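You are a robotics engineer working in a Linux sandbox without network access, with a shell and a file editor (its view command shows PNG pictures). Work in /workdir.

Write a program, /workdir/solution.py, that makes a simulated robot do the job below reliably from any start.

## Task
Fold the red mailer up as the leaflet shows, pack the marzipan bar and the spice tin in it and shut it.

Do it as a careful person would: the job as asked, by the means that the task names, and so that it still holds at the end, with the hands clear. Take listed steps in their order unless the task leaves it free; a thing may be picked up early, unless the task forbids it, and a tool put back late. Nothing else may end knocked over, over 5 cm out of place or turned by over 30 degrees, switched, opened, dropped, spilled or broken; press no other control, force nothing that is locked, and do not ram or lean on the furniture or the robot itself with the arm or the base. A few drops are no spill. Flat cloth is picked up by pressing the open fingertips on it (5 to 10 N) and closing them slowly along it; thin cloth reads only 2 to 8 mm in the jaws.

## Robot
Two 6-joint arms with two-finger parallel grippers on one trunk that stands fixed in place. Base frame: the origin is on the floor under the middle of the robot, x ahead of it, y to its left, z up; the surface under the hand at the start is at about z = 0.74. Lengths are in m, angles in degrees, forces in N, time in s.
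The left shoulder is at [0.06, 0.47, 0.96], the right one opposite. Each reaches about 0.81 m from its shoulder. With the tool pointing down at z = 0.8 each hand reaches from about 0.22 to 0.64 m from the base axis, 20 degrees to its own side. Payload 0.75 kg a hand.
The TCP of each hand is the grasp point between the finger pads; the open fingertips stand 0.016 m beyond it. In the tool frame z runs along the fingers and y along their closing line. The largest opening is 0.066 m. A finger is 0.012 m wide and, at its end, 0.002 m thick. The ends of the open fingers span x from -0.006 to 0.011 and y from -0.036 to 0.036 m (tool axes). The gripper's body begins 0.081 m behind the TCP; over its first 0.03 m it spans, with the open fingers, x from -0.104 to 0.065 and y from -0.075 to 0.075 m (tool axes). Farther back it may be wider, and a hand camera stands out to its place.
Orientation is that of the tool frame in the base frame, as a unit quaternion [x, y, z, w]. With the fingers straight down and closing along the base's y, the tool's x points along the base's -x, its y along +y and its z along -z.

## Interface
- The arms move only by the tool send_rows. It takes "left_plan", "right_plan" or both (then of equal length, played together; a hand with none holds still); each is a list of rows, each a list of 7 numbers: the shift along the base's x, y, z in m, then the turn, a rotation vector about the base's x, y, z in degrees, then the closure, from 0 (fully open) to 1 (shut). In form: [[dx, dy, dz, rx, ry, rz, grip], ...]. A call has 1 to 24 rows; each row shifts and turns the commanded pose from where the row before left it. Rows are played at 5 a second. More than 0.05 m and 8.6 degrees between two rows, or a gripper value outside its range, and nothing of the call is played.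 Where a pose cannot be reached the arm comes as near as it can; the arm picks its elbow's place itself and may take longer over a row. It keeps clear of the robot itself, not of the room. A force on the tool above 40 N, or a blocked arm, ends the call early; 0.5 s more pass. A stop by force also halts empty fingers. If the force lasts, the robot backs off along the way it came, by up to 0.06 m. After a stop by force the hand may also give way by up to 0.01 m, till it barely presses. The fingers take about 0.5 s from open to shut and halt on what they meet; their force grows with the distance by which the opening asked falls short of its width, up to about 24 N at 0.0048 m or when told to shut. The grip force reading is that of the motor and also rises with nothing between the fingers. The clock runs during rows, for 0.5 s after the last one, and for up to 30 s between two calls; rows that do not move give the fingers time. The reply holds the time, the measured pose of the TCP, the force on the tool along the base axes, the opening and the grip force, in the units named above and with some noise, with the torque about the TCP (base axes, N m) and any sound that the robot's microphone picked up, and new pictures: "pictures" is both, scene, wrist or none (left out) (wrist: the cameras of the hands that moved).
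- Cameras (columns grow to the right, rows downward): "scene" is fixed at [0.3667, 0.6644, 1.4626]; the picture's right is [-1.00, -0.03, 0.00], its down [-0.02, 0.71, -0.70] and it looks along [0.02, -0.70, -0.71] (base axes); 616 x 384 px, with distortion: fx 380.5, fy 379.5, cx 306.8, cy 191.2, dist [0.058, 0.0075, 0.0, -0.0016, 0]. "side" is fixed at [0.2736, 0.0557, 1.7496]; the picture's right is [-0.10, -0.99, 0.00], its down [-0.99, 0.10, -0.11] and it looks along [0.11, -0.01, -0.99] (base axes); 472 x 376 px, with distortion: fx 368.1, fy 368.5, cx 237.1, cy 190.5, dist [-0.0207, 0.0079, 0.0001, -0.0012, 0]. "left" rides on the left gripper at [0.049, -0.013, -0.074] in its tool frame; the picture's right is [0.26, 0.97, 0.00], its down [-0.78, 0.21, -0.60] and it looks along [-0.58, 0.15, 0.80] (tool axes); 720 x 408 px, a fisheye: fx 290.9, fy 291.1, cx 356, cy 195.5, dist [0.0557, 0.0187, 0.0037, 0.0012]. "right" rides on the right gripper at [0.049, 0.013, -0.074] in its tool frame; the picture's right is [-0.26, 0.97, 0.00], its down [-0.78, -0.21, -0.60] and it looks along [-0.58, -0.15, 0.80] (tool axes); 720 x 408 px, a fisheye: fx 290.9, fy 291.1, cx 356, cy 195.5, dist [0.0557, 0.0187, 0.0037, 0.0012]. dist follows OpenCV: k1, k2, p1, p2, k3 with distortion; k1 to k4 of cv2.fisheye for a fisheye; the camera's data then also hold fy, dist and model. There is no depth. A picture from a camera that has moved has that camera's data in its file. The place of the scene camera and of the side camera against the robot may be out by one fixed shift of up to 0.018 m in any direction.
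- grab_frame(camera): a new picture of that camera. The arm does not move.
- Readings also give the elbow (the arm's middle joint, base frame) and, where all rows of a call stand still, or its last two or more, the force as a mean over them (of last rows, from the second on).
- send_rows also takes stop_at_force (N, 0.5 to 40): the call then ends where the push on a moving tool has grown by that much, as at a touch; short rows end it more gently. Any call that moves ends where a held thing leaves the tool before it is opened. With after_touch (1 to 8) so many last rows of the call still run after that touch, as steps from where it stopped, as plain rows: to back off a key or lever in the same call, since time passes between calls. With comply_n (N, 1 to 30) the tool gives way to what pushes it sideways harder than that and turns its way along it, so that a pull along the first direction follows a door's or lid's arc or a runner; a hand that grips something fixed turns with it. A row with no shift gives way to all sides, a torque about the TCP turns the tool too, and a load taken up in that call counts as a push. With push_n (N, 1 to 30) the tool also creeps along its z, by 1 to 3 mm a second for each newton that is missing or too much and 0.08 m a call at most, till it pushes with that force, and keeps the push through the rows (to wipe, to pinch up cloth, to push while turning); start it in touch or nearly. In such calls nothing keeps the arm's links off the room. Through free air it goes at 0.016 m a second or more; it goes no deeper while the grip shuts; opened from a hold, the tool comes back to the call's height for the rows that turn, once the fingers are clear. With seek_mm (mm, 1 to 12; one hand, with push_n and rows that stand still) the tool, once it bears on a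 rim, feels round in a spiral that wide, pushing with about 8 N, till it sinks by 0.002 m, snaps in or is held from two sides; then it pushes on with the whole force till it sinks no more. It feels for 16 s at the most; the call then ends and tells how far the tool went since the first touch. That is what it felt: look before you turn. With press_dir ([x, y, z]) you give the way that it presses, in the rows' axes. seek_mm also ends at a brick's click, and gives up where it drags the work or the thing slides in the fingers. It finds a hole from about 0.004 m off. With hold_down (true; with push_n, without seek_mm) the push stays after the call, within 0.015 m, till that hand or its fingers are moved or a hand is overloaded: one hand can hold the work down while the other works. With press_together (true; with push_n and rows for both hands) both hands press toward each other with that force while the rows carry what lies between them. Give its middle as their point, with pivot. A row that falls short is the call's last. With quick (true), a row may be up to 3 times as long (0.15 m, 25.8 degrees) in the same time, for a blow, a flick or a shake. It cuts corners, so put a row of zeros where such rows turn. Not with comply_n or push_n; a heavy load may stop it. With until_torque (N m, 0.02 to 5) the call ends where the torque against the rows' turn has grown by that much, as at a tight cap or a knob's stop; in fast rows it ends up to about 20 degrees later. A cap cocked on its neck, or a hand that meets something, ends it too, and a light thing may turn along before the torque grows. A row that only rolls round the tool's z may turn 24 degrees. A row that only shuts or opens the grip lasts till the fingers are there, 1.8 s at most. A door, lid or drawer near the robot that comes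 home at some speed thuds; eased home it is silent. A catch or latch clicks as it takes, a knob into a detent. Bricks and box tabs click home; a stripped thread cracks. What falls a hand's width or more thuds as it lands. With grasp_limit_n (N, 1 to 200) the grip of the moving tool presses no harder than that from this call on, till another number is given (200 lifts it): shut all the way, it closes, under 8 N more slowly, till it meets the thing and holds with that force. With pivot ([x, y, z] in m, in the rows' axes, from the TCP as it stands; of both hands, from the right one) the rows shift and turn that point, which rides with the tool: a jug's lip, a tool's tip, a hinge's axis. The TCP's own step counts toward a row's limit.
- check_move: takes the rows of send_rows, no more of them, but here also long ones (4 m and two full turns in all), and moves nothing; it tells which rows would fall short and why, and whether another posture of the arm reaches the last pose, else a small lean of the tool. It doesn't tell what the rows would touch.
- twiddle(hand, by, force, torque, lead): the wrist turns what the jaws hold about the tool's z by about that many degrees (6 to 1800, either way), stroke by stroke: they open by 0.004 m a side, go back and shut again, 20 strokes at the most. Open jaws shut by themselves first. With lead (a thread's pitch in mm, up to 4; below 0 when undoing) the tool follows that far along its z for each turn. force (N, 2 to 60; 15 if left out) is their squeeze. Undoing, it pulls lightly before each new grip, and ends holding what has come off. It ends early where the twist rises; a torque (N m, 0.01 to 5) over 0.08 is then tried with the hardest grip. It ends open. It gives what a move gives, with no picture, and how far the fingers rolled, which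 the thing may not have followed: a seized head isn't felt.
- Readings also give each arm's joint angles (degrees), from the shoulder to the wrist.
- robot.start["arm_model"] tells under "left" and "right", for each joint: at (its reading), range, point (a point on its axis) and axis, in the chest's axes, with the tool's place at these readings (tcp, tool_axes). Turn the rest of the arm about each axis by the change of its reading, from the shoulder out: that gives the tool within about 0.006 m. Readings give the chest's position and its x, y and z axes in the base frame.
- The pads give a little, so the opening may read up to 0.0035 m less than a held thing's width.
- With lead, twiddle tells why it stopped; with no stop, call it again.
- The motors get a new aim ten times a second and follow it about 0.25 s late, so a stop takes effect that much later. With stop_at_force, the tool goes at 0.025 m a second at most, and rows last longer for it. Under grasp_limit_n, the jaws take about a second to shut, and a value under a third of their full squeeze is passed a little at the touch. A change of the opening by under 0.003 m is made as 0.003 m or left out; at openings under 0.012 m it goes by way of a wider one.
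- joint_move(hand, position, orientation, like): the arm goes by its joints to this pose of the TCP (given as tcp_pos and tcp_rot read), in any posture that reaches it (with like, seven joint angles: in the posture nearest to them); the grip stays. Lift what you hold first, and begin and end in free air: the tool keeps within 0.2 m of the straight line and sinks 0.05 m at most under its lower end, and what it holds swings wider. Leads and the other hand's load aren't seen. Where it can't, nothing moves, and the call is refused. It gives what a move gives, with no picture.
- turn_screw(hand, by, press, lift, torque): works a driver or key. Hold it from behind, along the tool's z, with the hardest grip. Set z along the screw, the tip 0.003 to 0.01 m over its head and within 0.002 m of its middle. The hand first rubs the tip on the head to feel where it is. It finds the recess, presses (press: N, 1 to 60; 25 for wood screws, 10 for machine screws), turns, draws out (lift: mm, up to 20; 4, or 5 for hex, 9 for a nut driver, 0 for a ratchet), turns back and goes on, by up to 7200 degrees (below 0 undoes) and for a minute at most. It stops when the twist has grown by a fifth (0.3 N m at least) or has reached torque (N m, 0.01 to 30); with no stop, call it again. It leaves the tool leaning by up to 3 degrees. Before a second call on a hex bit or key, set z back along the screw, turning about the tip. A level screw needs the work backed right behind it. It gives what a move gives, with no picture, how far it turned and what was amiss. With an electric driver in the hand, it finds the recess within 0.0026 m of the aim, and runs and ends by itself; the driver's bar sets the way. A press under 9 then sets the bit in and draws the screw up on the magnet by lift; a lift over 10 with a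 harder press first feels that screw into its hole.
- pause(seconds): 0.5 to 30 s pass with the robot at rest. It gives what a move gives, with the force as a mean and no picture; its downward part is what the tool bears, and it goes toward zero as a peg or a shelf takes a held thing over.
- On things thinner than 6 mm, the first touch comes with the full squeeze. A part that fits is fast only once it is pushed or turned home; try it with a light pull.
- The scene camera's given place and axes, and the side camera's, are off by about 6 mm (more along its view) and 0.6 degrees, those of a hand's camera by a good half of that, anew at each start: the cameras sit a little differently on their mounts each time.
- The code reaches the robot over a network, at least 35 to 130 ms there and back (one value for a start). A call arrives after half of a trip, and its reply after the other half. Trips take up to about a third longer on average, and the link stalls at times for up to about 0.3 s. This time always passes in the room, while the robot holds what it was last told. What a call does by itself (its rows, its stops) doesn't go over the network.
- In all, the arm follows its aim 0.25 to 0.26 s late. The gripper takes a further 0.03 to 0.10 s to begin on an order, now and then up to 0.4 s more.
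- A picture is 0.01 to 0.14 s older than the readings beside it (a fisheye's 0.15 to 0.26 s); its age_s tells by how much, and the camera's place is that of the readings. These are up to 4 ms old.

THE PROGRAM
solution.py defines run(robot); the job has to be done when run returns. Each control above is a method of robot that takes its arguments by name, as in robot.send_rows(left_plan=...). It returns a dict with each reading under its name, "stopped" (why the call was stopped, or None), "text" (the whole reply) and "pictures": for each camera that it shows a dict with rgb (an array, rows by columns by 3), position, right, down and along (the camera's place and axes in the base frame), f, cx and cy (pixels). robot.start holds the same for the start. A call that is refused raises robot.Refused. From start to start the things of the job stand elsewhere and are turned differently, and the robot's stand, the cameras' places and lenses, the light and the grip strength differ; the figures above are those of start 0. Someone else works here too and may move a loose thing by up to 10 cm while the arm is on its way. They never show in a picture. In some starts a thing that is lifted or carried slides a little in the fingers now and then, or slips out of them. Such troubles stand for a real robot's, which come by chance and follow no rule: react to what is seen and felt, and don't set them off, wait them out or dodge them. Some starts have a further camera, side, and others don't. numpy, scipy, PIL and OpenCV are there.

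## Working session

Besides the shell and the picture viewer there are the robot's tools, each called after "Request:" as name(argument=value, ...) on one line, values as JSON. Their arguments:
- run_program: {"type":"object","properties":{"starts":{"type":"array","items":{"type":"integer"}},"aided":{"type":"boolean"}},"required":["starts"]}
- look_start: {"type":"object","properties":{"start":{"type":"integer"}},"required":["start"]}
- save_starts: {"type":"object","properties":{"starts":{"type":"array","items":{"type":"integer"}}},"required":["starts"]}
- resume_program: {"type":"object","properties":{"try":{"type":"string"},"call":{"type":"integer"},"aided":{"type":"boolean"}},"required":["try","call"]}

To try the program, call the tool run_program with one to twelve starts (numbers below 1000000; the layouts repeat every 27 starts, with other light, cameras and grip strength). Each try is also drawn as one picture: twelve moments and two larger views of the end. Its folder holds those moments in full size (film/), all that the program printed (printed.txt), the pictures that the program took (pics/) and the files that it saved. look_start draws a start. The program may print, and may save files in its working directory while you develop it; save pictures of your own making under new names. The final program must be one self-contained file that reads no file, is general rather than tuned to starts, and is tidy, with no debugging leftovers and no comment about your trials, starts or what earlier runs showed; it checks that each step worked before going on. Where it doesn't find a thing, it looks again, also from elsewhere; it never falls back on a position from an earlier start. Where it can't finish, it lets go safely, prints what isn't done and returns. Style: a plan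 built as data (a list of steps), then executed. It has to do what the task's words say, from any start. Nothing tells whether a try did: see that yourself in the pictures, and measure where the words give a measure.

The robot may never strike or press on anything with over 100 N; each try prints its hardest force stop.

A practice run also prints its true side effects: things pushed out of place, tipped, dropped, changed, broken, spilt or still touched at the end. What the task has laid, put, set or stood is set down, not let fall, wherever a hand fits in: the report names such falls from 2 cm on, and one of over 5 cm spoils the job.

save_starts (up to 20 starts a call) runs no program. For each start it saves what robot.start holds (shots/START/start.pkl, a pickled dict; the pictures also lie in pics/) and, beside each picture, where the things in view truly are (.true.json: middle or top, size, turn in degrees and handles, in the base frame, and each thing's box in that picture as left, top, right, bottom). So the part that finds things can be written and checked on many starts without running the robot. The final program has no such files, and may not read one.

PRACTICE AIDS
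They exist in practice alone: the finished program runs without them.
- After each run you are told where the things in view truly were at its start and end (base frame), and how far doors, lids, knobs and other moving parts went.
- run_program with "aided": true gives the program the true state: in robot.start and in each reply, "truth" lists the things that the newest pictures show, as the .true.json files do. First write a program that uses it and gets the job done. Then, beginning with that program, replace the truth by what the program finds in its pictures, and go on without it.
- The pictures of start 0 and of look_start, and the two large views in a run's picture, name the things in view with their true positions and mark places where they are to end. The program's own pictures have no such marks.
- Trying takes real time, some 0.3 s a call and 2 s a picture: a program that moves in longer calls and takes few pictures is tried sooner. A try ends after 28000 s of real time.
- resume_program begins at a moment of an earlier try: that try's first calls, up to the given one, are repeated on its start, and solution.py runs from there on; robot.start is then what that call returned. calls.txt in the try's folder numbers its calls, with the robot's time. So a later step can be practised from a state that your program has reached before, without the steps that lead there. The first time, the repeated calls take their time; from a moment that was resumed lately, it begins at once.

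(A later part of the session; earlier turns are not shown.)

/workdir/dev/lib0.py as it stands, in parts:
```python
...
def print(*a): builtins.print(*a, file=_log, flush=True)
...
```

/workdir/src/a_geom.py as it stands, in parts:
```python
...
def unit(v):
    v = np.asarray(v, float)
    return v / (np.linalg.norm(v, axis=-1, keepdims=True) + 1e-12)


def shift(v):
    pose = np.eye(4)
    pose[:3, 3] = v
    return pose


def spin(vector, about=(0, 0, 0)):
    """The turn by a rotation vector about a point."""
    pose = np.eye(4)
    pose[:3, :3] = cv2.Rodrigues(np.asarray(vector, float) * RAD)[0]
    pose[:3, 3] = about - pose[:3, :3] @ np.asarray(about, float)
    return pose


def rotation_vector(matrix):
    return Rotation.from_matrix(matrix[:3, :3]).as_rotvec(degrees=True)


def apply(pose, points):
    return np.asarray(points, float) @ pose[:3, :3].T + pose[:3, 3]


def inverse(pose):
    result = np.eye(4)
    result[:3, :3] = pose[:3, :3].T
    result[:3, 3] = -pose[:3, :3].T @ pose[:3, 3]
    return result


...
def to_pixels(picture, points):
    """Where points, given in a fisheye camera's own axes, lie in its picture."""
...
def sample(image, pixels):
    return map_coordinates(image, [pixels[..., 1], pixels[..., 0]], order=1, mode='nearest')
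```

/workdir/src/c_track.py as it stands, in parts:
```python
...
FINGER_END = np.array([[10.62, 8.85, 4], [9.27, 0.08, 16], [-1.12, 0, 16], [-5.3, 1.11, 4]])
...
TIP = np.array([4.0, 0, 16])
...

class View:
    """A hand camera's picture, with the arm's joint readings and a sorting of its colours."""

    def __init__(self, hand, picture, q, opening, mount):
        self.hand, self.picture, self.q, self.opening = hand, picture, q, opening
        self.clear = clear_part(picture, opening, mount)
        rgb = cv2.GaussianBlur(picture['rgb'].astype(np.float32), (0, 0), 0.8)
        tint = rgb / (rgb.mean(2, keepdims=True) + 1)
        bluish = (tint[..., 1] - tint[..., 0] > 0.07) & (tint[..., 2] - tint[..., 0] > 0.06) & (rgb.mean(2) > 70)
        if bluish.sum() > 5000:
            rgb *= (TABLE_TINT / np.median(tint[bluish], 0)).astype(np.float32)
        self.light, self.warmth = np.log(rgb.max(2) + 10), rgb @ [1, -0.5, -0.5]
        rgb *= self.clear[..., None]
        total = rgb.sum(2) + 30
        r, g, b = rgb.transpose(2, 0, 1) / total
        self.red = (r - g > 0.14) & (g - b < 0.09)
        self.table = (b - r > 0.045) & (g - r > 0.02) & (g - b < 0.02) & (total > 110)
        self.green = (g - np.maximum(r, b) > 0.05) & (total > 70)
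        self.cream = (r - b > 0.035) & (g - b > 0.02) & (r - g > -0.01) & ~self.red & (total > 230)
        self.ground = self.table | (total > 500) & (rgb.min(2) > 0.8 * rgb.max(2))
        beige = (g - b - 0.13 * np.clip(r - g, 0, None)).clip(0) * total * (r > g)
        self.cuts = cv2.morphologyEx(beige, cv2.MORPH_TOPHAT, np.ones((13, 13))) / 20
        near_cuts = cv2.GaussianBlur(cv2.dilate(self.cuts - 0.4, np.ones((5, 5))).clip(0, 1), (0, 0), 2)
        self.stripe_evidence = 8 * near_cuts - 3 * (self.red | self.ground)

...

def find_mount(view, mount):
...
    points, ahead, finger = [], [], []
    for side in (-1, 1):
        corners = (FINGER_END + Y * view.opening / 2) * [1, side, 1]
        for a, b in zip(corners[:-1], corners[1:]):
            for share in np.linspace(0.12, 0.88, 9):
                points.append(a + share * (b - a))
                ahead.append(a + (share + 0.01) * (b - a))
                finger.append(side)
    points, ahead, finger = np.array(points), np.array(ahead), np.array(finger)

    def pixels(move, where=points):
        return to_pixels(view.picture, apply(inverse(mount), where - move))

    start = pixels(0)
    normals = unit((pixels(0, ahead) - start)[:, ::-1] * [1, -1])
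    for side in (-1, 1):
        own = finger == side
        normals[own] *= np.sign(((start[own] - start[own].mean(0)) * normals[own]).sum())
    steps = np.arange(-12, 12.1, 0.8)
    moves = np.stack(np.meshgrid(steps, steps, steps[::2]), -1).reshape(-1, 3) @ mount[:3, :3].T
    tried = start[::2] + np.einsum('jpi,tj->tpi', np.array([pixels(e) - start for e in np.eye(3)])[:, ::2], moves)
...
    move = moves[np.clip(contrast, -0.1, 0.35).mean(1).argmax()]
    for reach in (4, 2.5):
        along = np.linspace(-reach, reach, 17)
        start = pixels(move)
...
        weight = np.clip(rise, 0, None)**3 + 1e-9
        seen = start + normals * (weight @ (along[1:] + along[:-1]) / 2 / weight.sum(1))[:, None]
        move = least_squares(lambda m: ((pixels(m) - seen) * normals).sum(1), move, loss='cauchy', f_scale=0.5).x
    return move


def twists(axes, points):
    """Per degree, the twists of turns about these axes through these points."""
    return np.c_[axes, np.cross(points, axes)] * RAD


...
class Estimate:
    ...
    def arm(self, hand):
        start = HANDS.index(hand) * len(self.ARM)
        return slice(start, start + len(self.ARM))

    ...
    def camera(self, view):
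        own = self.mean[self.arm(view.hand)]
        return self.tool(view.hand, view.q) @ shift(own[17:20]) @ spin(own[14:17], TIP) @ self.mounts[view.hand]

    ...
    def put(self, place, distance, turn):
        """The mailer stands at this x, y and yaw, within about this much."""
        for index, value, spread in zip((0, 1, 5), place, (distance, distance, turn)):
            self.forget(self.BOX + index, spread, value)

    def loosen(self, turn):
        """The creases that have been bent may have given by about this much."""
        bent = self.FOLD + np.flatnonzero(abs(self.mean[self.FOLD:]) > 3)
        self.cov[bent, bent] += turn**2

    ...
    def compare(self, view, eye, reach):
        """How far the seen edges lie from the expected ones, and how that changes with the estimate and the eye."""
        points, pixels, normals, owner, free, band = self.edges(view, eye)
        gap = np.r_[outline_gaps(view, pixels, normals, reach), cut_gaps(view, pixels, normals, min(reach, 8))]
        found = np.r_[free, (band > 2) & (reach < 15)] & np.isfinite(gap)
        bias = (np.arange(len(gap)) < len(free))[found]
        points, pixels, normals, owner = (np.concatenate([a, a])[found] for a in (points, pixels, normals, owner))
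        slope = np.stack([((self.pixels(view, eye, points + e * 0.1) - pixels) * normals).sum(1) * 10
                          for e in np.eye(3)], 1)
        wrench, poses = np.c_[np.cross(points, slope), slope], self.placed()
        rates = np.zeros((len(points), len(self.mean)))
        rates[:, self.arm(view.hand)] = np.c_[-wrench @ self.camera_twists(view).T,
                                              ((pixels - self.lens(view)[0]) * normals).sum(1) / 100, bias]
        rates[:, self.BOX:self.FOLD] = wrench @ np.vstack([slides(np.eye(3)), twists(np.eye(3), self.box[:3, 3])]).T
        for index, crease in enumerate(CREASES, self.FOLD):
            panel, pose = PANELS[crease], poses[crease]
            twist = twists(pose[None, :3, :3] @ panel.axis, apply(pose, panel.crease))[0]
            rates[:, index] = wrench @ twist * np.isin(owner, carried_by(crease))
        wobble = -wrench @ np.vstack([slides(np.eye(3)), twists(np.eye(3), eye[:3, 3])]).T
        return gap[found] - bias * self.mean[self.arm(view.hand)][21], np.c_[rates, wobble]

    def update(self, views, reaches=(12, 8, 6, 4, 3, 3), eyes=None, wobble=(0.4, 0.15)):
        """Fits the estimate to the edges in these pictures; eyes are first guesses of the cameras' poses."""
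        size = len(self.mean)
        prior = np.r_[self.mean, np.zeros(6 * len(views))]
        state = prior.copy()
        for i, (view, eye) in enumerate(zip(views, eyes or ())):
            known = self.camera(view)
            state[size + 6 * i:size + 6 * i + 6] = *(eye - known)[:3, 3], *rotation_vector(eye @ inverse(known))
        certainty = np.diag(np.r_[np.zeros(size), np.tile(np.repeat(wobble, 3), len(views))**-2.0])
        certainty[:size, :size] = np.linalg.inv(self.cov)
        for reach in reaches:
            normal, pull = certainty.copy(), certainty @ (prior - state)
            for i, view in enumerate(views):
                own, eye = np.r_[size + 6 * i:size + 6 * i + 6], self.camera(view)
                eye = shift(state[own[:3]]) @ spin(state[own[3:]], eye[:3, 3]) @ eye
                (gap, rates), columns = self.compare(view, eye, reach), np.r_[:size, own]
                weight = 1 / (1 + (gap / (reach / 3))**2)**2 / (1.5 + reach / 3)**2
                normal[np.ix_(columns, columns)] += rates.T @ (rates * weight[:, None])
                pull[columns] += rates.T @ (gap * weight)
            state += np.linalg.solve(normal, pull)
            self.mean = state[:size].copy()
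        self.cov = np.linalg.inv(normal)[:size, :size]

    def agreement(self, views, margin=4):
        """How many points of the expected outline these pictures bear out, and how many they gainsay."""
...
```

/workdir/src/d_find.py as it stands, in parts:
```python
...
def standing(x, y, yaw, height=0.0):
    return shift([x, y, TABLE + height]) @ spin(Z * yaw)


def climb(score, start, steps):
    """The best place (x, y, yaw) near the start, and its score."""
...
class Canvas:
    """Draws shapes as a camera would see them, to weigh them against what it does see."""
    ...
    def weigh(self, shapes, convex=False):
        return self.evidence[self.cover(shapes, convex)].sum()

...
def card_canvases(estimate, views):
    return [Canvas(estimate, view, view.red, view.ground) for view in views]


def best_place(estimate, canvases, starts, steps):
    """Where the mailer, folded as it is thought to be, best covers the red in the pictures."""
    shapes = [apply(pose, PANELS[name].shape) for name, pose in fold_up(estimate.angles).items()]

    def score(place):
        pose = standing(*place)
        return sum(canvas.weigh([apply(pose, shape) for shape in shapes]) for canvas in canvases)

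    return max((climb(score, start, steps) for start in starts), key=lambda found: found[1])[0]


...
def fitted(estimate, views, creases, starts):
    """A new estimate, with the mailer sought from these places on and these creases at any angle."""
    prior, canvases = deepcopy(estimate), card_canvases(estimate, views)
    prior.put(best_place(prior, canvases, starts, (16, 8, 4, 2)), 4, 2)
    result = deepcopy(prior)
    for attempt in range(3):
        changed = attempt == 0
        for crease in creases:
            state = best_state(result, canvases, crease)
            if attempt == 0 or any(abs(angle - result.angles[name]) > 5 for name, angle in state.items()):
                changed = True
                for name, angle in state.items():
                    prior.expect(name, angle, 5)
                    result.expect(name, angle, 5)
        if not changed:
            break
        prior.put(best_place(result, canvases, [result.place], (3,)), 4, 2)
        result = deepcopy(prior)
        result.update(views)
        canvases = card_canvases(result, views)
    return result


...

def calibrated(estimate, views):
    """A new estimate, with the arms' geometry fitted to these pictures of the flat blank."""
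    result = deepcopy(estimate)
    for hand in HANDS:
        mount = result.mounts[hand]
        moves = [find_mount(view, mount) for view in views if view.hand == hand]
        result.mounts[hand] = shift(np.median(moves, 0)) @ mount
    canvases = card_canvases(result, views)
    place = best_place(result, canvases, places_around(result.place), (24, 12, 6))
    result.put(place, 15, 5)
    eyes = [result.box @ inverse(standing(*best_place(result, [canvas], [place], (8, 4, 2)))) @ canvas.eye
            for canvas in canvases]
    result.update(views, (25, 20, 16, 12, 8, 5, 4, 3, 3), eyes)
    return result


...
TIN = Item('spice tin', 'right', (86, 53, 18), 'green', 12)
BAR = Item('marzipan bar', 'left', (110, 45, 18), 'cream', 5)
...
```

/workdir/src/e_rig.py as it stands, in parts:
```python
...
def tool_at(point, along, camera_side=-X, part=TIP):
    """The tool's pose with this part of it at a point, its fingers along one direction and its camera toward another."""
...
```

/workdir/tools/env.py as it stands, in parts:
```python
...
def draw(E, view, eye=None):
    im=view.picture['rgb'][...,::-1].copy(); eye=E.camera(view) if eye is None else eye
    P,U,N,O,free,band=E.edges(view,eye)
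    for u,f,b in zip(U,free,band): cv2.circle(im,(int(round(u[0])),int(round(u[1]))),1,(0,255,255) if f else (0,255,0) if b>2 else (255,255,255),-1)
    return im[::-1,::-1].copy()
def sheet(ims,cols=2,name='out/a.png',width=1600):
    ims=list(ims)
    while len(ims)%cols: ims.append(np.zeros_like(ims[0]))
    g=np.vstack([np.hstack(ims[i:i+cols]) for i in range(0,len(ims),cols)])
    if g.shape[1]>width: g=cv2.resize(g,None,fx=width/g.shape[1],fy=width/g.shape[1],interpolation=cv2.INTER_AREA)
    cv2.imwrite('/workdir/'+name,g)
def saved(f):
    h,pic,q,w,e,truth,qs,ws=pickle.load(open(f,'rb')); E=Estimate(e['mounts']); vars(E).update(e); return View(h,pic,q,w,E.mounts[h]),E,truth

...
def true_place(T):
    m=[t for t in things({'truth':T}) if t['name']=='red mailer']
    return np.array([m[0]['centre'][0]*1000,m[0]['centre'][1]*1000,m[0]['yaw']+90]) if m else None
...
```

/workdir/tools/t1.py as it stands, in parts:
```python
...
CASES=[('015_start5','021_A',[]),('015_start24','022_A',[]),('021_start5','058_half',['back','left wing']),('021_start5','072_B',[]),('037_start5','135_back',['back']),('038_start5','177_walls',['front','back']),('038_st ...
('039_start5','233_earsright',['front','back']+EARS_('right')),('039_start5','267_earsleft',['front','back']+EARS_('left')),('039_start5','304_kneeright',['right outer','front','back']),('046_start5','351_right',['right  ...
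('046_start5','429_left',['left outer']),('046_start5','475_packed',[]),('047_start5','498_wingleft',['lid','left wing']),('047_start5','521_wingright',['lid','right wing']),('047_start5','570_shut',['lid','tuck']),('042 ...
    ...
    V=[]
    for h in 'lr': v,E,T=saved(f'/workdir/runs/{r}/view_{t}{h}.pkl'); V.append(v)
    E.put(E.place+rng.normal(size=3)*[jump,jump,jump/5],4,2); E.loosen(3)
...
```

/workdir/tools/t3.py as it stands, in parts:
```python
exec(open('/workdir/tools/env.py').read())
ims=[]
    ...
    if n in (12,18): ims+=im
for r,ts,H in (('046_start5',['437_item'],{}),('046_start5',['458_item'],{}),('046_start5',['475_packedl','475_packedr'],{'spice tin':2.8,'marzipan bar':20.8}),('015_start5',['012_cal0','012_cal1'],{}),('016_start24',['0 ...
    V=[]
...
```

View /workdir/out/a.png

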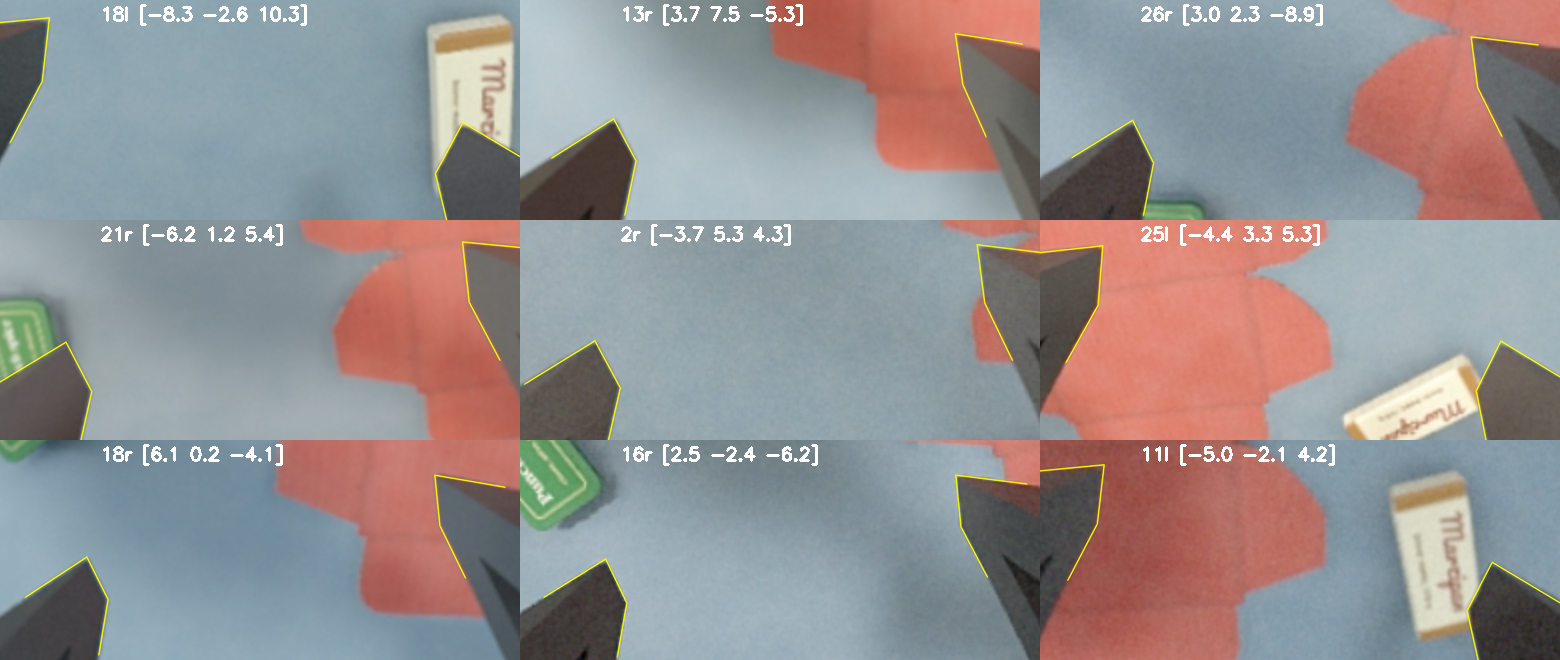

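```bash
cd /workdir && df -h /workdir | tail -1; ls runs/046_start5/pics | head -5; du -sh runs; python3 - <<'EOF'
p='src/c_track.py'; s=open(p).read()
old=s[s.index("def find_mount"):s.index("def twists")]
s=s.replace(old,'''def find_mount(view, mount):
    """How the camera sits shifted on its mount, from the outline of the open fingertips."""
    points, normals = [], []

    def pixels(where):
        return to_pixels(view.picture, apply(inverse(mount), where))

    for side in (-1, 1):
        corners = (FINGER_END + Y * view.opening / 2) * [1, side, 1]
        for a, b in zip(corners[:-1], corners[1:]):
            normal = unit((pixels(b) - pixels(a))[::-1] * [1, -1])
            points += list(np.linspace(a, b, 11)[1:-1])
            normals += [normal * np.sign(normal @ (pixels(a) - pixels(corners.mean(0))))] * 9
    points, normals, steps = np.array(points), np.array(normals), np.arange(-12, 12.1, 0.8)
    moves = np.stack(np.meshgrid(steps, steps, steps * 1.6), -1).reshape(-1, 3) @ mount[:3, :3].T
    tried = pixels(points[::2] - moves[:, None])
    contrast = sample(view.light, tried + 2.5 * normals[::2]) - sample(view.light, tried - 2.5 * normals[::2])
    move = moves[np.clip(contrast, -0.1, 0.35).mean(1).argmax()]
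    for reach in (4, 2.5):
        along, start = np.linspace(-reach, reach, 17), pixels(points - move)
        rise = np.diff(np.exp(sample(view.light, start[:, None] + along[:, None] * normals[:, None])), axis=1)
        weight = np.clip(rise, 0, None)**3 + 1e-9
        seen = start + normals * (weight @ (along[1:] + along[:-1]) / 2 / weight.sum(1))[:, None]
        move = least_squares(lambda m: ((pixels(points - m) - seen) * normals).sum(1), move, loss='cauchy',
                             f_scale=0.5).x
    return move


''')
s=s.replace('''        self.green = (g - np.maximum(r, b) > 0.05) & (total > 70)
        self.cream = (r - b > 0.035) & (g - b > 0.02) & (r - g > -0.01) & ~self.red & (total > 230)
''','''        self.green = filled((g - np.maximum(r, b) > 0.05) & (total > 70))
        self.cream = filled((r - b > 0.035) & (g - b > 0.02) & (r - g > -0.01) & ~self.red & (total > 230))
''')
s=s.replace('''class View:''','''def filled(mask):
    """The mask without its specks and thin stripes, and with any lettering in it filled in."""
    mask = cv2.morphologyEx(mask.astype(np.uint8), cv2.MORPH_OPEN, np.ones((3, 3)))
    return cv2.morphologyEx(mask, cv2.MORPH_CLOSE, cv2.getStructuringElement(cv2.MORPH_ELLIPSE, (13, 13))) > 0


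class View:''')
s=s.replace("        return gap[found] - bias * self.mean[self.arm(view.hand)][21], np.c_[rates, wobble]\n","        gap = gap[found] - bias * self.mean[self.arm(view.hand)][21]\n        return gap, np.c_[rates, wobble], np.linalg.norm(slope, axis=1)\n")
s=s.replace('''"""How far the seen edges lie from the expected ones, and how that changes with the estimate and the eye."""''','''"""How far the seen edges lie from the expected ones, how that changes with the estimate and the eye,
        and how many pixels a mm is there."""''')
s=s.replace('''                (gap, rates), columns = self.compare(view, eye, reach), np.r_[:size, own]
                weight = 1 / (1 + (gap / (reach / 3))**2)**2 / (1.5 + reach / 3)**2
''','''                (gap, rates, scale), columns = self.compare(view, eye, reach), np.r_[:size, own]
                slack = np.maximum(reach / 3, 0.7 * scale)
                weight = 1 / (1 + (gap / slack)**2)**2 / (1.5 + slack)**2
''')
open(p,'w').write(s)
p='src/d_find.py'; s=open(p).read()
s=s.replace('''def best_place(estimate, canvases, starts, steps):
    """Where the mailer, folded as it is thought to be, best covers the red in the pictures."""
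''','''def best_place(estimate, canvases, starts, steps, pull=0.0):
    """Where the mailer, folded as it is thought to be, best covers the red; a pull favours its known place."""
''')
s=s.replace('''        pose = standing(*place)
        return sum(canvas.weigh([apply(pose, shape) for shape in shapes]) for canvas in canvases)
''','''        pose, distance = standing(*place), np.linalg.norm((place - estimate.place) * [1, 1, 2])
        return sum(canvas.weigh([apply(pose, shape) for shape in shapes]) for canvas in canvases) - pull * distance**2
''')
old=s[s.index("def calibrated"):s.index("    canvases = card_canvases(result, views)\n    place = best_place(result, canvases, places_around")]
s=s.replace(old,'''def refined(estimate, views, slid):
    """A new estimate, for a mailer that may have slid by about this far."""
    result = deepcopy(estimate)
    place = best_place(result, card_canvases(result, views), [result.place], (slid, slid / 2), 25 / slid**2)
    result.put((place + result.place) / 2 if slid < 3 else place, slid, slid / 2.5)
    result.update(views, (10, 7, 5, 4))
    return result


def calibrated(estimate, views):
    """A new estimate, with the arms' geometry fitted to these pictures of the flat blank."""
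    result = deepcopy(estimate)
''')
s+='''

def find_held(estimate, view, item, grasp):
    """The grasp as it now is, if the item has slid or turned between the fingers."""
    canvas = Canvas(estimate, view, getattr(view, item.colour), view.table | view.red)
    tool = estimate.tool(view.hand, view.q)

    def slid(way):
        return spin(Y * way[2], apply(grasp, TIP)) @ shift([way[0], 0, way[1]])

    def score(way):
        cost = 8 * np.linalg.norm(way * np.array([1, 3, 3]))
        return canvas.weigh([apply(tool @ inverse(grasp) @ slid(way), item.corners)], True) - cost

    return inverse(slid(climb(score, np.zeros(3), (6, 3, 1.5))[0])) @ grasp
'''
open(p,'w').write(s)
EOF
cat > tools/t5.py <<'EOF'
exec(open('/workdir/tools/env.py').read())
ims=[]; rng=np.random.default_rng(0)
for r,t in (('039_start5','276_under'),('046_start5','360_under'),('041_start5','356_under'),('039_start5','203_earright'),('039_start5','237_earleft')):
    V=[]
    for h in 'lr': v,E,T=saved(f'/workdir/runs/{r}/view_{t}{h}.pkl'); V.append(v)
    E.loosen(3); tp=true_place(T); print(t,'prior',E.place-tp,[E.agreement([v],12) for v in V])
    for k in range(4):
        E2=deepcopy(E); E2.put(E.place+(k>0)*rng.normal(size=3)*[4,4,1.5],4,2); F=refined(E2,V,5); print('    ',E2.place-tp,'->',F.place-tp,*F.agreement(V))
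        if k==0: ims+=[draw(F,v) for v in V]
for t,it,lean in (('446_held',TIN,12),('467_held',BAR,0)):
    v,E,T=saved(f'/workdir/runs/046_start5/view_{t}.pkl'); G=spin(Y*-lean,[0,0,5])@tool_at([0,0,5],-Z,X)
    for d in ((0,0,0),(8,0,0),(-8,0,0),(0,-3,0),(0,0,8)):
        G2=find_held(E,v,it,spin(Y*d[2],[0,0,5])@shift([d[0],0,d[1]])@G); print(t,d,apply(G2,TIP),rotation_vector(G2@inverse(G)))
    im=v.picture['rgb'][...,::-1].copy(); cv2.polylines(im,[cv2.convexHull(np.int32(E.pixels(v,E.camera(v),apply(E.tool(v.hand,v.q)@inverse(find_held(E,v,it,G)),it.corners))))],True,(0,255,255)); ims.append(im[::-1,::-1])
sheet(ims,4)
EOF
python3 tools/t5.py | sed 's/np.int64//g'; python3 tools/t3.py >/dev/null; python3 tools/t5.py >/dev/null
```

```text
/dev/vda        252G  2.3G   79G   3% /
391_scene.json
391_scene.png
403_left.json
403_left.png
404_right.json
756M	runs
276_under prior [-6.0 -9.0 -0.4] [((18), (1)), ((14), (24))]
     [-6.0 -9.0 -0.4] -> [-7.3 -5.5 2.6] 26 55
     [-5.6 -11.2 0.2] -> [-5.4 -4.6 1.1] 19 57
     [-0.8 -5.3 -1.4] -> [-3.4 -4.3 0.3] 41 30
     [-11.0 -11.5 -0.3] -> [-7.4 -5.6 2.6] 27 54
360_under prior [-3.3 2.2 1.0] [((25), (34)), ((8), (0))]
     [-3.3 2.2 1.0] -> [-2.9 1.0 -1.5] 47 30
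     [-6.3 0.0 0.5] -> [-3.9 0.1 -1.5] 48 29
     [-1.7 6.4 0.8] -> [-3.1 0.6 -1.3] 47 31
     [2.1 -0.4 1.5] -> [-2.6 0.6 -1.1] 49 29
356_under prior [-3.1 2.3 0.3] [((31), (28)), ((17), (1))]
     [-3.1 2.3 0.3] -> [-3.5 0.6 -1.6] 58 25
     [-6.8 0.4 0.7] -> [-5.1 0.0 -3.1] 62 13
     [-7.1 1.4 0.1] -> [-3.7 0.4 -1.6] 60 25
     [-0.9 3.1 0.9] -> [-4.9 0.1 -2.9] 59 13
203_earright prior [-2.9 -0.1 -0.2] [((0), (1)), ((83), (15))]
     [-2.9 -0.1 -0.2] -> [-1.1 -0.5 -0.5] 137 2
     [3.1 -5.1 2.0] -> [-0.9 -0.5 -0.6] 134 3
     [2.5 3.0 0.2] -> [-1.1 -0.4 -0.5] 137 2
     [-4.1 5.7 2.7] -> [-1.0 -0.3 -0.5] 136 2
237_earleft prior [-2.3 -2.8 -0.3] [((74), (0)), ((0), (0))]
     [-2.3 -2.8 -0.3] -> [-1.7 -2.4 -0.3] 89 3
     [-7.2 -2.8 0.7] -> [-1.6 -2.4 -0.4] 88 3
     [-7.5 -1.2 0.4] -> [-4.5 -2.1 -1.3] 65 19
     [0.4 -7.6 -1.2] -> [-1.6 -2.4 -0.3] 90 3
446_held (0, 0, 0) [1.5 0.0 8.0] [0.0 3.7 0.0]
446_held (8, 0, 0) [0.5 0.0 8.0] [0.0 5.2 0.0]
446_held (-8, 0, 0) [1.0 0.0 8.0] [0.0 5.2 0.0]
446_held (0, -3, 0) [1.5 0.0 8.0] [0.0 6.7 0.0]
446_held (0, 0, 8) [1.5 0.0 8.0] [0.0 8.0 0.0]
467_held (0, 0, 0) [0.0 0.0 6.5] [0.0 0.7 0.0]
467_held (8, 0, 0) [2.0 0.0 8.0] [0.0 0.0 0.0]
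467_held (-8, 0, 0) [1.0 0.0 8.0] [0.0 -0.7 0.0]
467_held (0, -3, 0) [0.0 0.0 6.5] [0.0 0.7 0.0]
467_held (0, 0, 8) [3.0 0.0 6.5] [0.0 4.2 0.0]
```

View /workdir/out/a.png

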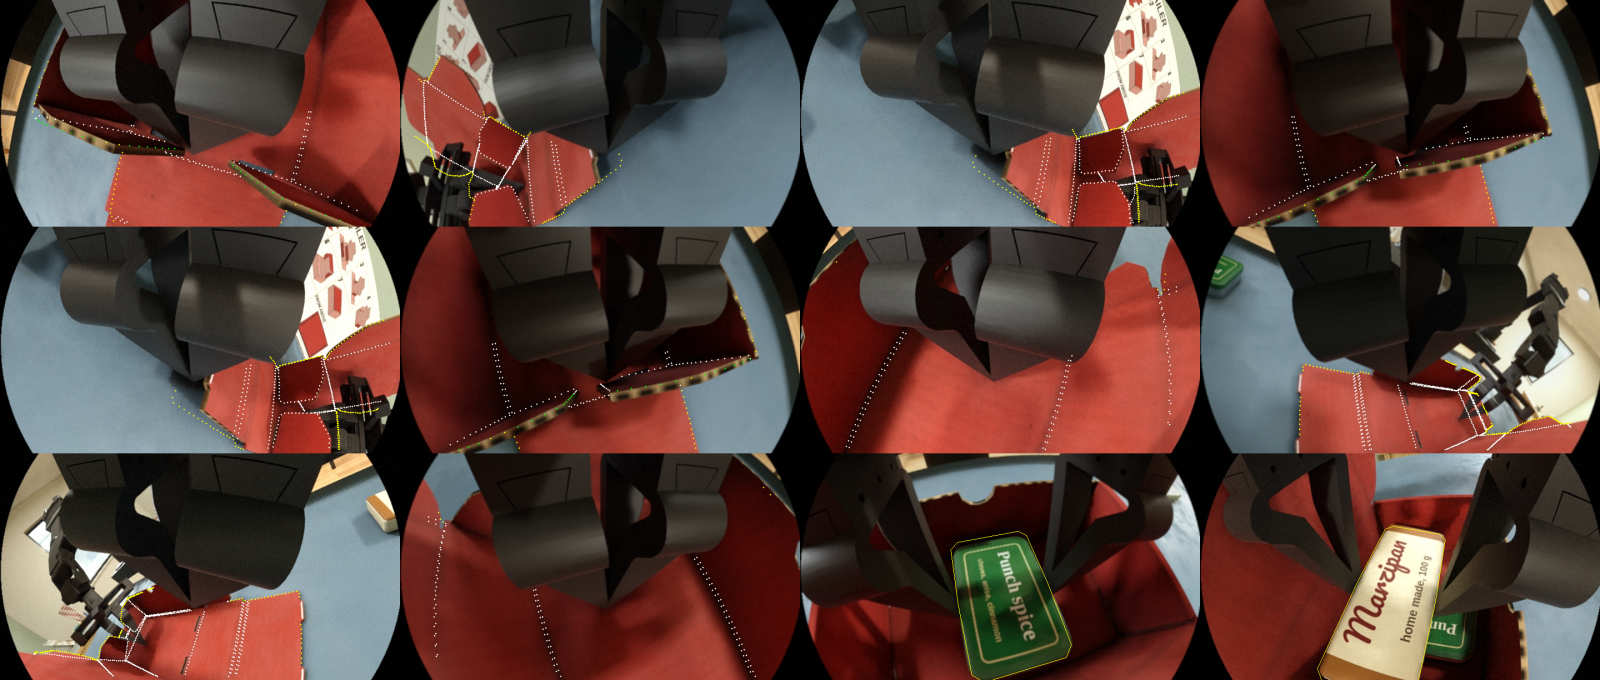

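```bash
cd /workdir && grep -h 'set \|^back\|^held\|^knee\|^rest' runs/046_start5/log.txt | cut -c1-170 | head -16; sed -n '/(26, 110)/,/away/p' runs/046_start5/log.txt | cut -c1-150 | tail -19; grep -h TEXT runs/04[0-7]*/log.txt | cut -c1-90 | sort | uniq -c | sort -rn | head; grep -h -i 'stop' runs/0*/log.txt | cut -c1-200 | sort | uniq -c | sort -rn | head -5; tail -30 tools/check.py | head -28
```

```text
rested l tip [-24.8 219.1 3.0] miss [0.2 -0.9 -0.5] F [-4 1 3] L [0 0 0] (425,9,746 y5 t3) F=87.8 B=87.8 Lo=2.2 Lt=0.9 Li=0.7 Lfe=100.1 Lbe=96.8
held l tip [-24.5 219.2 2.9] miss [0.5 -0.8 -0.6] F [-3 3 3] L [0 0 0] (425,9,741 y5 t0) F=87.8 B=87.9 Lo=5.5 Lt=2.9 Li=2.6 Lfe=94.5 Lbe=96.7
set 3 l tip [-27.1 221.7 10.4] miss [-2.1 4.5 -3.7] F [-7 5 -8] L [2 -3 0] (423,8,741 y4 t0) F=87.8 B=87.9 Lo=2.9 Lt=8.2 Li=7.9 Lfe=94.5 Lbe=96.7
set 12 l tip [-21.2 206.1 46.3] miss [3.8 0.2 2.1] F [-2 4 -6] L [-1 -3 -2] (420,4,741 y2 t0) F=87.6 B=88.1 Lo=11.2 Lt=16.6 Li=14.7 Lfe=74.1 Lbe=96.7
set 24 l tip [-18.8 177.2 71.0] miss [-3.8 -1.5 -3.6] F [-2 0 -10] L [-1 2 4] (420,4,741 y1 t0) F=87.6 B=88.2 Lo=19.3 Lt=36.6 Li=12.4 Lfe=74.2 Lbe=96.7
set 48 l tip [-8.4 132.8 100.8] miss [1.6 -0.3 1.3] F [0 2 -6] L [-3 2 2] (419,2,741 y-1 t0) F=84.9 B=88.2 Lo=31.5 Lt=61.1 Li=11.8 Lfe=76.1 Lbe=96.7
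back l tip [-15.6 205.8 42.5] miss [-0.6 0.4 -0.7] F [2 -1 3] L [0 0 0] (420,2,741 y-1 t0) F=87.6 B=88.2 Lo=12.4 Lt=28.6 Li=1.4 Lfe=74.4 Lbe=96.7
held l tip [-15.8 207.3 41.3] miss [-0.8 1.9 -1.8] F [-1 -1 4] L [0 0 0] (420,6,744 y-1 t1) F=87.7 B=88.2 Lo=9.1 Lt=33.0 Li=2.1 Lfe=66.7 Lbe=96.7
knee 45 l tip [-14.1 192.5 56.1] miss [0.9 0.4 -0.2] F [-2 0 -8] L [-2 1 2] (420,6,743 y-1 t1) F=87.7 B=88.2 Lo=8.6 Lt=45.8 Li=5.6 Lfe=66.6 Lbe=96.7
knee 62 l tip [-8.4 174.0 68.0] miss [1.6 0.2 -0.3] F [-1 1 -8] L [-3 2 3] (420,6,741 y-1 t0) F=87.6 B=88.2 Lo=13.1 Lt=55.4 Li=8.0 Lfe=67.3 Lbe=96.7
knee 80 l tip [-5.3 154.6 72.7] miss [-0.3 0.5 -0.8] F [-7 5 4] L [-2 1 2] (420,6,742 y-1 t0) F=87.2 B=88.2 Lo=14.1 Lt=72.0 Li=10.4 Lfe=67.5 Lbe=96.7
knee 100 l tip [0.1 136.8 68.9] miss [0.1 0.1 -0.3] F [-8 5 4] L [-2 2 3] (420,6,742 y-1 t0) F=87.2 B=88.2 Lo=14.1 Lt=90.0 Li=10.4 Lfe=67.5 Lbe=96.7
knee 120 l tip [-1.3 122.4 58.4] miss [-1.3 -1.5 0.2] F [-8 6 4] L [-2 2 3] (420,6,743 y-1 t1) F=87.6 B=88.2 Lo=12.4 Lt=109.3 Li=10.4 Lfe=67.5 Lbe=96.7
knee 120 l tip [-1.0 122.4 57.4] miss [-1.0 -1.5 -0.8] F [-5 4 4] L [-3 4 4] (420,6,743 y-1 t1) F=87.6 B=88.2 Lo=12.0 Lt=110.1 Li=10.4 Lfe=67.5 Lbe=96.7
rest l tip [2.2 197.2 69.9] miss [2.2 -1.1 -0.7] F [8 -3 -7] L [0 0 0] (420,6,744 y-1 t2) F=87.8 B=88.2 Lo=4.2 Lt=63.1 Li=1.4 Lfe=67.4 Lbe=96.7
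(26, 110) l tip [-6.7 141.6 38.2] miss [1.3 0.8 -0.8] F [-6 4 6] L [2 -2 -1] (422,4,741 y1 t0) F=87.9 B=88.3 Lo=23.8 Lt=102.3 Li=5.3 Lfe=82.3 Lbe=96.7
(38, 106) l tip [-6.4 127.6 51.5] miss [1.6 0.8 -0.2] F [1 3 -8] L [0 -1 0] (422,4,741 y1 t0) F=87.9 B=88.3 Lo=34.1 Lt=98.8 Li=5.6 Lfe=82.3 Lbe=96.7
(60, 88) l tip [-7.6 109.0 65.7] miss [0.4 0.7 -1.0] F [2 2 -8] L [-1 -1 1] (422,4,741 y1 t0) F=87.9 B=88.3 Lo=57.7 Lt=84.0 Li=4.1 Lfe=85.9 Lbe=96.7
(80, 72) l tip [-8.4 87.6 72.3] miss [-0.4 -0.1 -0.5] F [2 2 -6] L [-1 0 2] (422,4,741 y1 t0) F=87.9 B=88.3 Lo=78.6 Lt=69.6 Li=2.0 Lfe=88.3 Lbe=96.7
(89, 68) l tip [-8.8 77.2 72.0] miss [-0.8 -0.2 0.2] F [1 2 -6] L [-1 -1 1] (422,4,741 y1 t0) F=87.9 B=88.3 Lo=86.9 Lt=66.9 Li=1.7 Lfe=89.2 Lbe=96.7
(90, 95) l tip [-8.8 71.9 57.5] miss [-0.8 -1.3 0.2] F [-6 8 2] L [-1 1 2] (422,4,741 y1 t0) F=87.9 B=88.3 Lo=89.5 Lt=91.3 Li=3.9 Lfe=90.0 Lbe=96.7
(90, 120) l tip [-7.8 74.5 39.8] miss [0.2 -1.3 0.8] F [-4 4 5] L [-1 1 1] (422,4,741 y1 t0) F=87.9 B=88.7 Lo=90.0 Lt=98.5 Li=23.5 Lfe=90.0 Lbe=95.8
(90, 145) l tip [-9.6 81.4 24.8] miss [-1.6 -0.9 -0.6] F [-5 8 5] L [-1 2 1] (422,4,741 y1 t0) F=87.9 B=88.7 Lo=90.4 Lt=99.4 Li=50.6 Lfe=90.4 Lbe=93.7
(90, 165) l tip [-9.2 84.7 23.6] miss [-1.2 -4.3 3.4] F [2 -6 9] L [0 2 -1] (422,3,741 y1 t0) F=87.9 B=88.7 Lo=89.9 Lt=98.6 Li=61.2 Lfe=89.7 Lbe=91.4
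KEPT rollleft call 416 t 732.1
lean w25.1 f19.3 l tip [-7.5 83.8 22.5] miss [0.5 -5.9 6.1] F [-8 10 12] L [0 0 0] (423,3,741 y0 t0) F=88.0 Lo=90.4 Lt=94.4 Li=66.2
pinch w9.2 f27.7 l tip [-7.9 90.9 22.7] miss [0.1 -3.8 6.3] F [4 -6 0] L [0 0 0] (422,1,741 y0 t0) F=88.0 Lo=90.3 Lt=70.4 Li=109.7
upright w8.3 f29.2 l tip [-7.6 91.2 22.2] miss [0.4 -3.5 5.8] F [6 -10 -1] L [0 0 0] (422,2,744 y0 t1) F=88.0 Lo=90.0 Lt=69.2 Li=110.9
light w8.9 f10.7 l tip [-7.8 91.2 21.7] miss [0.2 -3.5 5.3] F [1 -2 11] L [0 0 0] (422,2,743 y0 t1) F=88.0 Lo=89.8 Lt=75.7 Li=104.5
   TEXT heard: click, click
push 6 w8.9 f11.0 l tip [-8.0 91.8 20.6] miss [0.0 -2.9 4.2] F [1 -4 16] L [0 0 0] (422,2,743 y0 t1) F=88.7 Lo=89.7 Lt=81.0 Li=99.4
eased w8.9 f10.4 l tip [-8.1 91.7 20.4] miss [-0.1 -3.0 4.0] F [-4 4 9] L [0 0 0] (422,2,743 y0 t1) F=88.8 Lo=89.7 Lt=81.0 Li=99.4
open w29.7 f0.1 l tip [-8.4 91.4 20.4] miss [-0.4 -3.3 4.0] F [2 -4 0] L [0 0 0] (422,3,741 y0 t0) F=89.0 Lo=89.6 Lt=81.2 Li=98.1
away w29.7 f0.0 l tip [-49.2 93.3 128.8] miss [1.8 -1.4 -0.8] F [2 -1 -7] L [0 0 0] (422,3,741 y0 t0) Lo=89.6 Lt=81.2 Li=98.1
      3    TEXT heard: click, click
      1    TEXT stops so far: 1, the hardest at 42 N
      1    TEXT stopped in row 18 (right hand): the force on the tool passed its limit at 42 N (th
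     27    TEXT stops so far: 2, the hardest at 50 N
      5    TEXT stops so far: 1, the hardest at 49 N
      4    TEXT stops so far: 1, the hardest at 40 N
      2    TEXT stops so far: 1, the hardest at 42 N
      1 a move was stopped (stopped in row 3 (right hand): the force on the tool passed its limit at 50 N (the readings are from after the stop); the commanded pose is now the measured one)
    cv2.putText(im,tag,(4,16),0,0.5,(0,0,0),1); return im
def sided(h,pose): return pose if h=='left' else MIRROR@pose@MIRROR
def posed(point,az,dip,roll,part=TIP): return tool_at(point,heading(az,dip),spin(heading(az,dip)*roll)[:3,:3]@heading(az,dip+90),part)
def margin(box,angles,aims,ignore=(),who=None):
    g=gaps(box,angles,aims); m={}
    for k,v in g.items():
        if who and k[0] not in (who[0],'hands'): continue
        if k[1][:3] in ('tip','fin') and (k[2] in ('table','floor') or k[2] in ignore or (k[1][:3],k[2]) in ignore): continue
        m[k]=v-(6 if k[2] in ('platform','leaflet') else 0)
    for h,a in aims.items():
        if who and h!=who: continue
        q=backward(h,a.pose); m[h,'joints','']=min((592-np.linalg.norm(a.pose[:3,3]-WRIST*a.pose[:3,2]-SHOULDER[h]))/2,q[4]-8,125-q[4],172-abs(q[3]),172-abs(q[5]),(78-q[1])*2)
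    return m
def best(f,bounds,who=None,ignore=(),n=250,seed=0,cap=14,start=None,extra=lambda p:0):
    """f(p) -> list of (box, angles, aims)"""
    rng=np.random.default_rng(seed); lo,hi=np.array(bounds,float).T
    def score(p):
        ms=[margin(*s[:3],ignore,s[3] if len(s)>3 else who) for s in f(p)]; v=np.array([x for m in ms for x in m.values()]); k=min(((x,i,k) for i,m in enumerate(ms) for k,x in m.items()))
        return -3*np.log(np.exp(-np.minimum(v,99)/3).sum()+np.exp(-cap/3))+extra(p),k
    P=[np.array(start,float)] if start is not None else [lo+(hi-lo)*rng.random(len(lo)) for _ in range(n//4)]
    b=max(((score(p),tuple(p)) for p in P),key=lambda t:t[0][0])
    for i in range(n*3//4):
        p=np.clip(np.array(b[1])+(hi-lo)*rng.normal(size=len(lo))*0.15*(1-i/n)*(rng.random(len(lo))<0.6),lo,hi); s=score(p)
        if s[0]>b[0][0]: b=(s,tuple(p))
    print(np.round(b[1]).astype(int).tolist(),'%.1f'%b[0][0],'%.1f'%b[0][1][0],b[0][1][1:]); return b[1]
def worst(scenes,ignore=(),n=7):
    m={}
    for i,s in enumerate(scenes):
```

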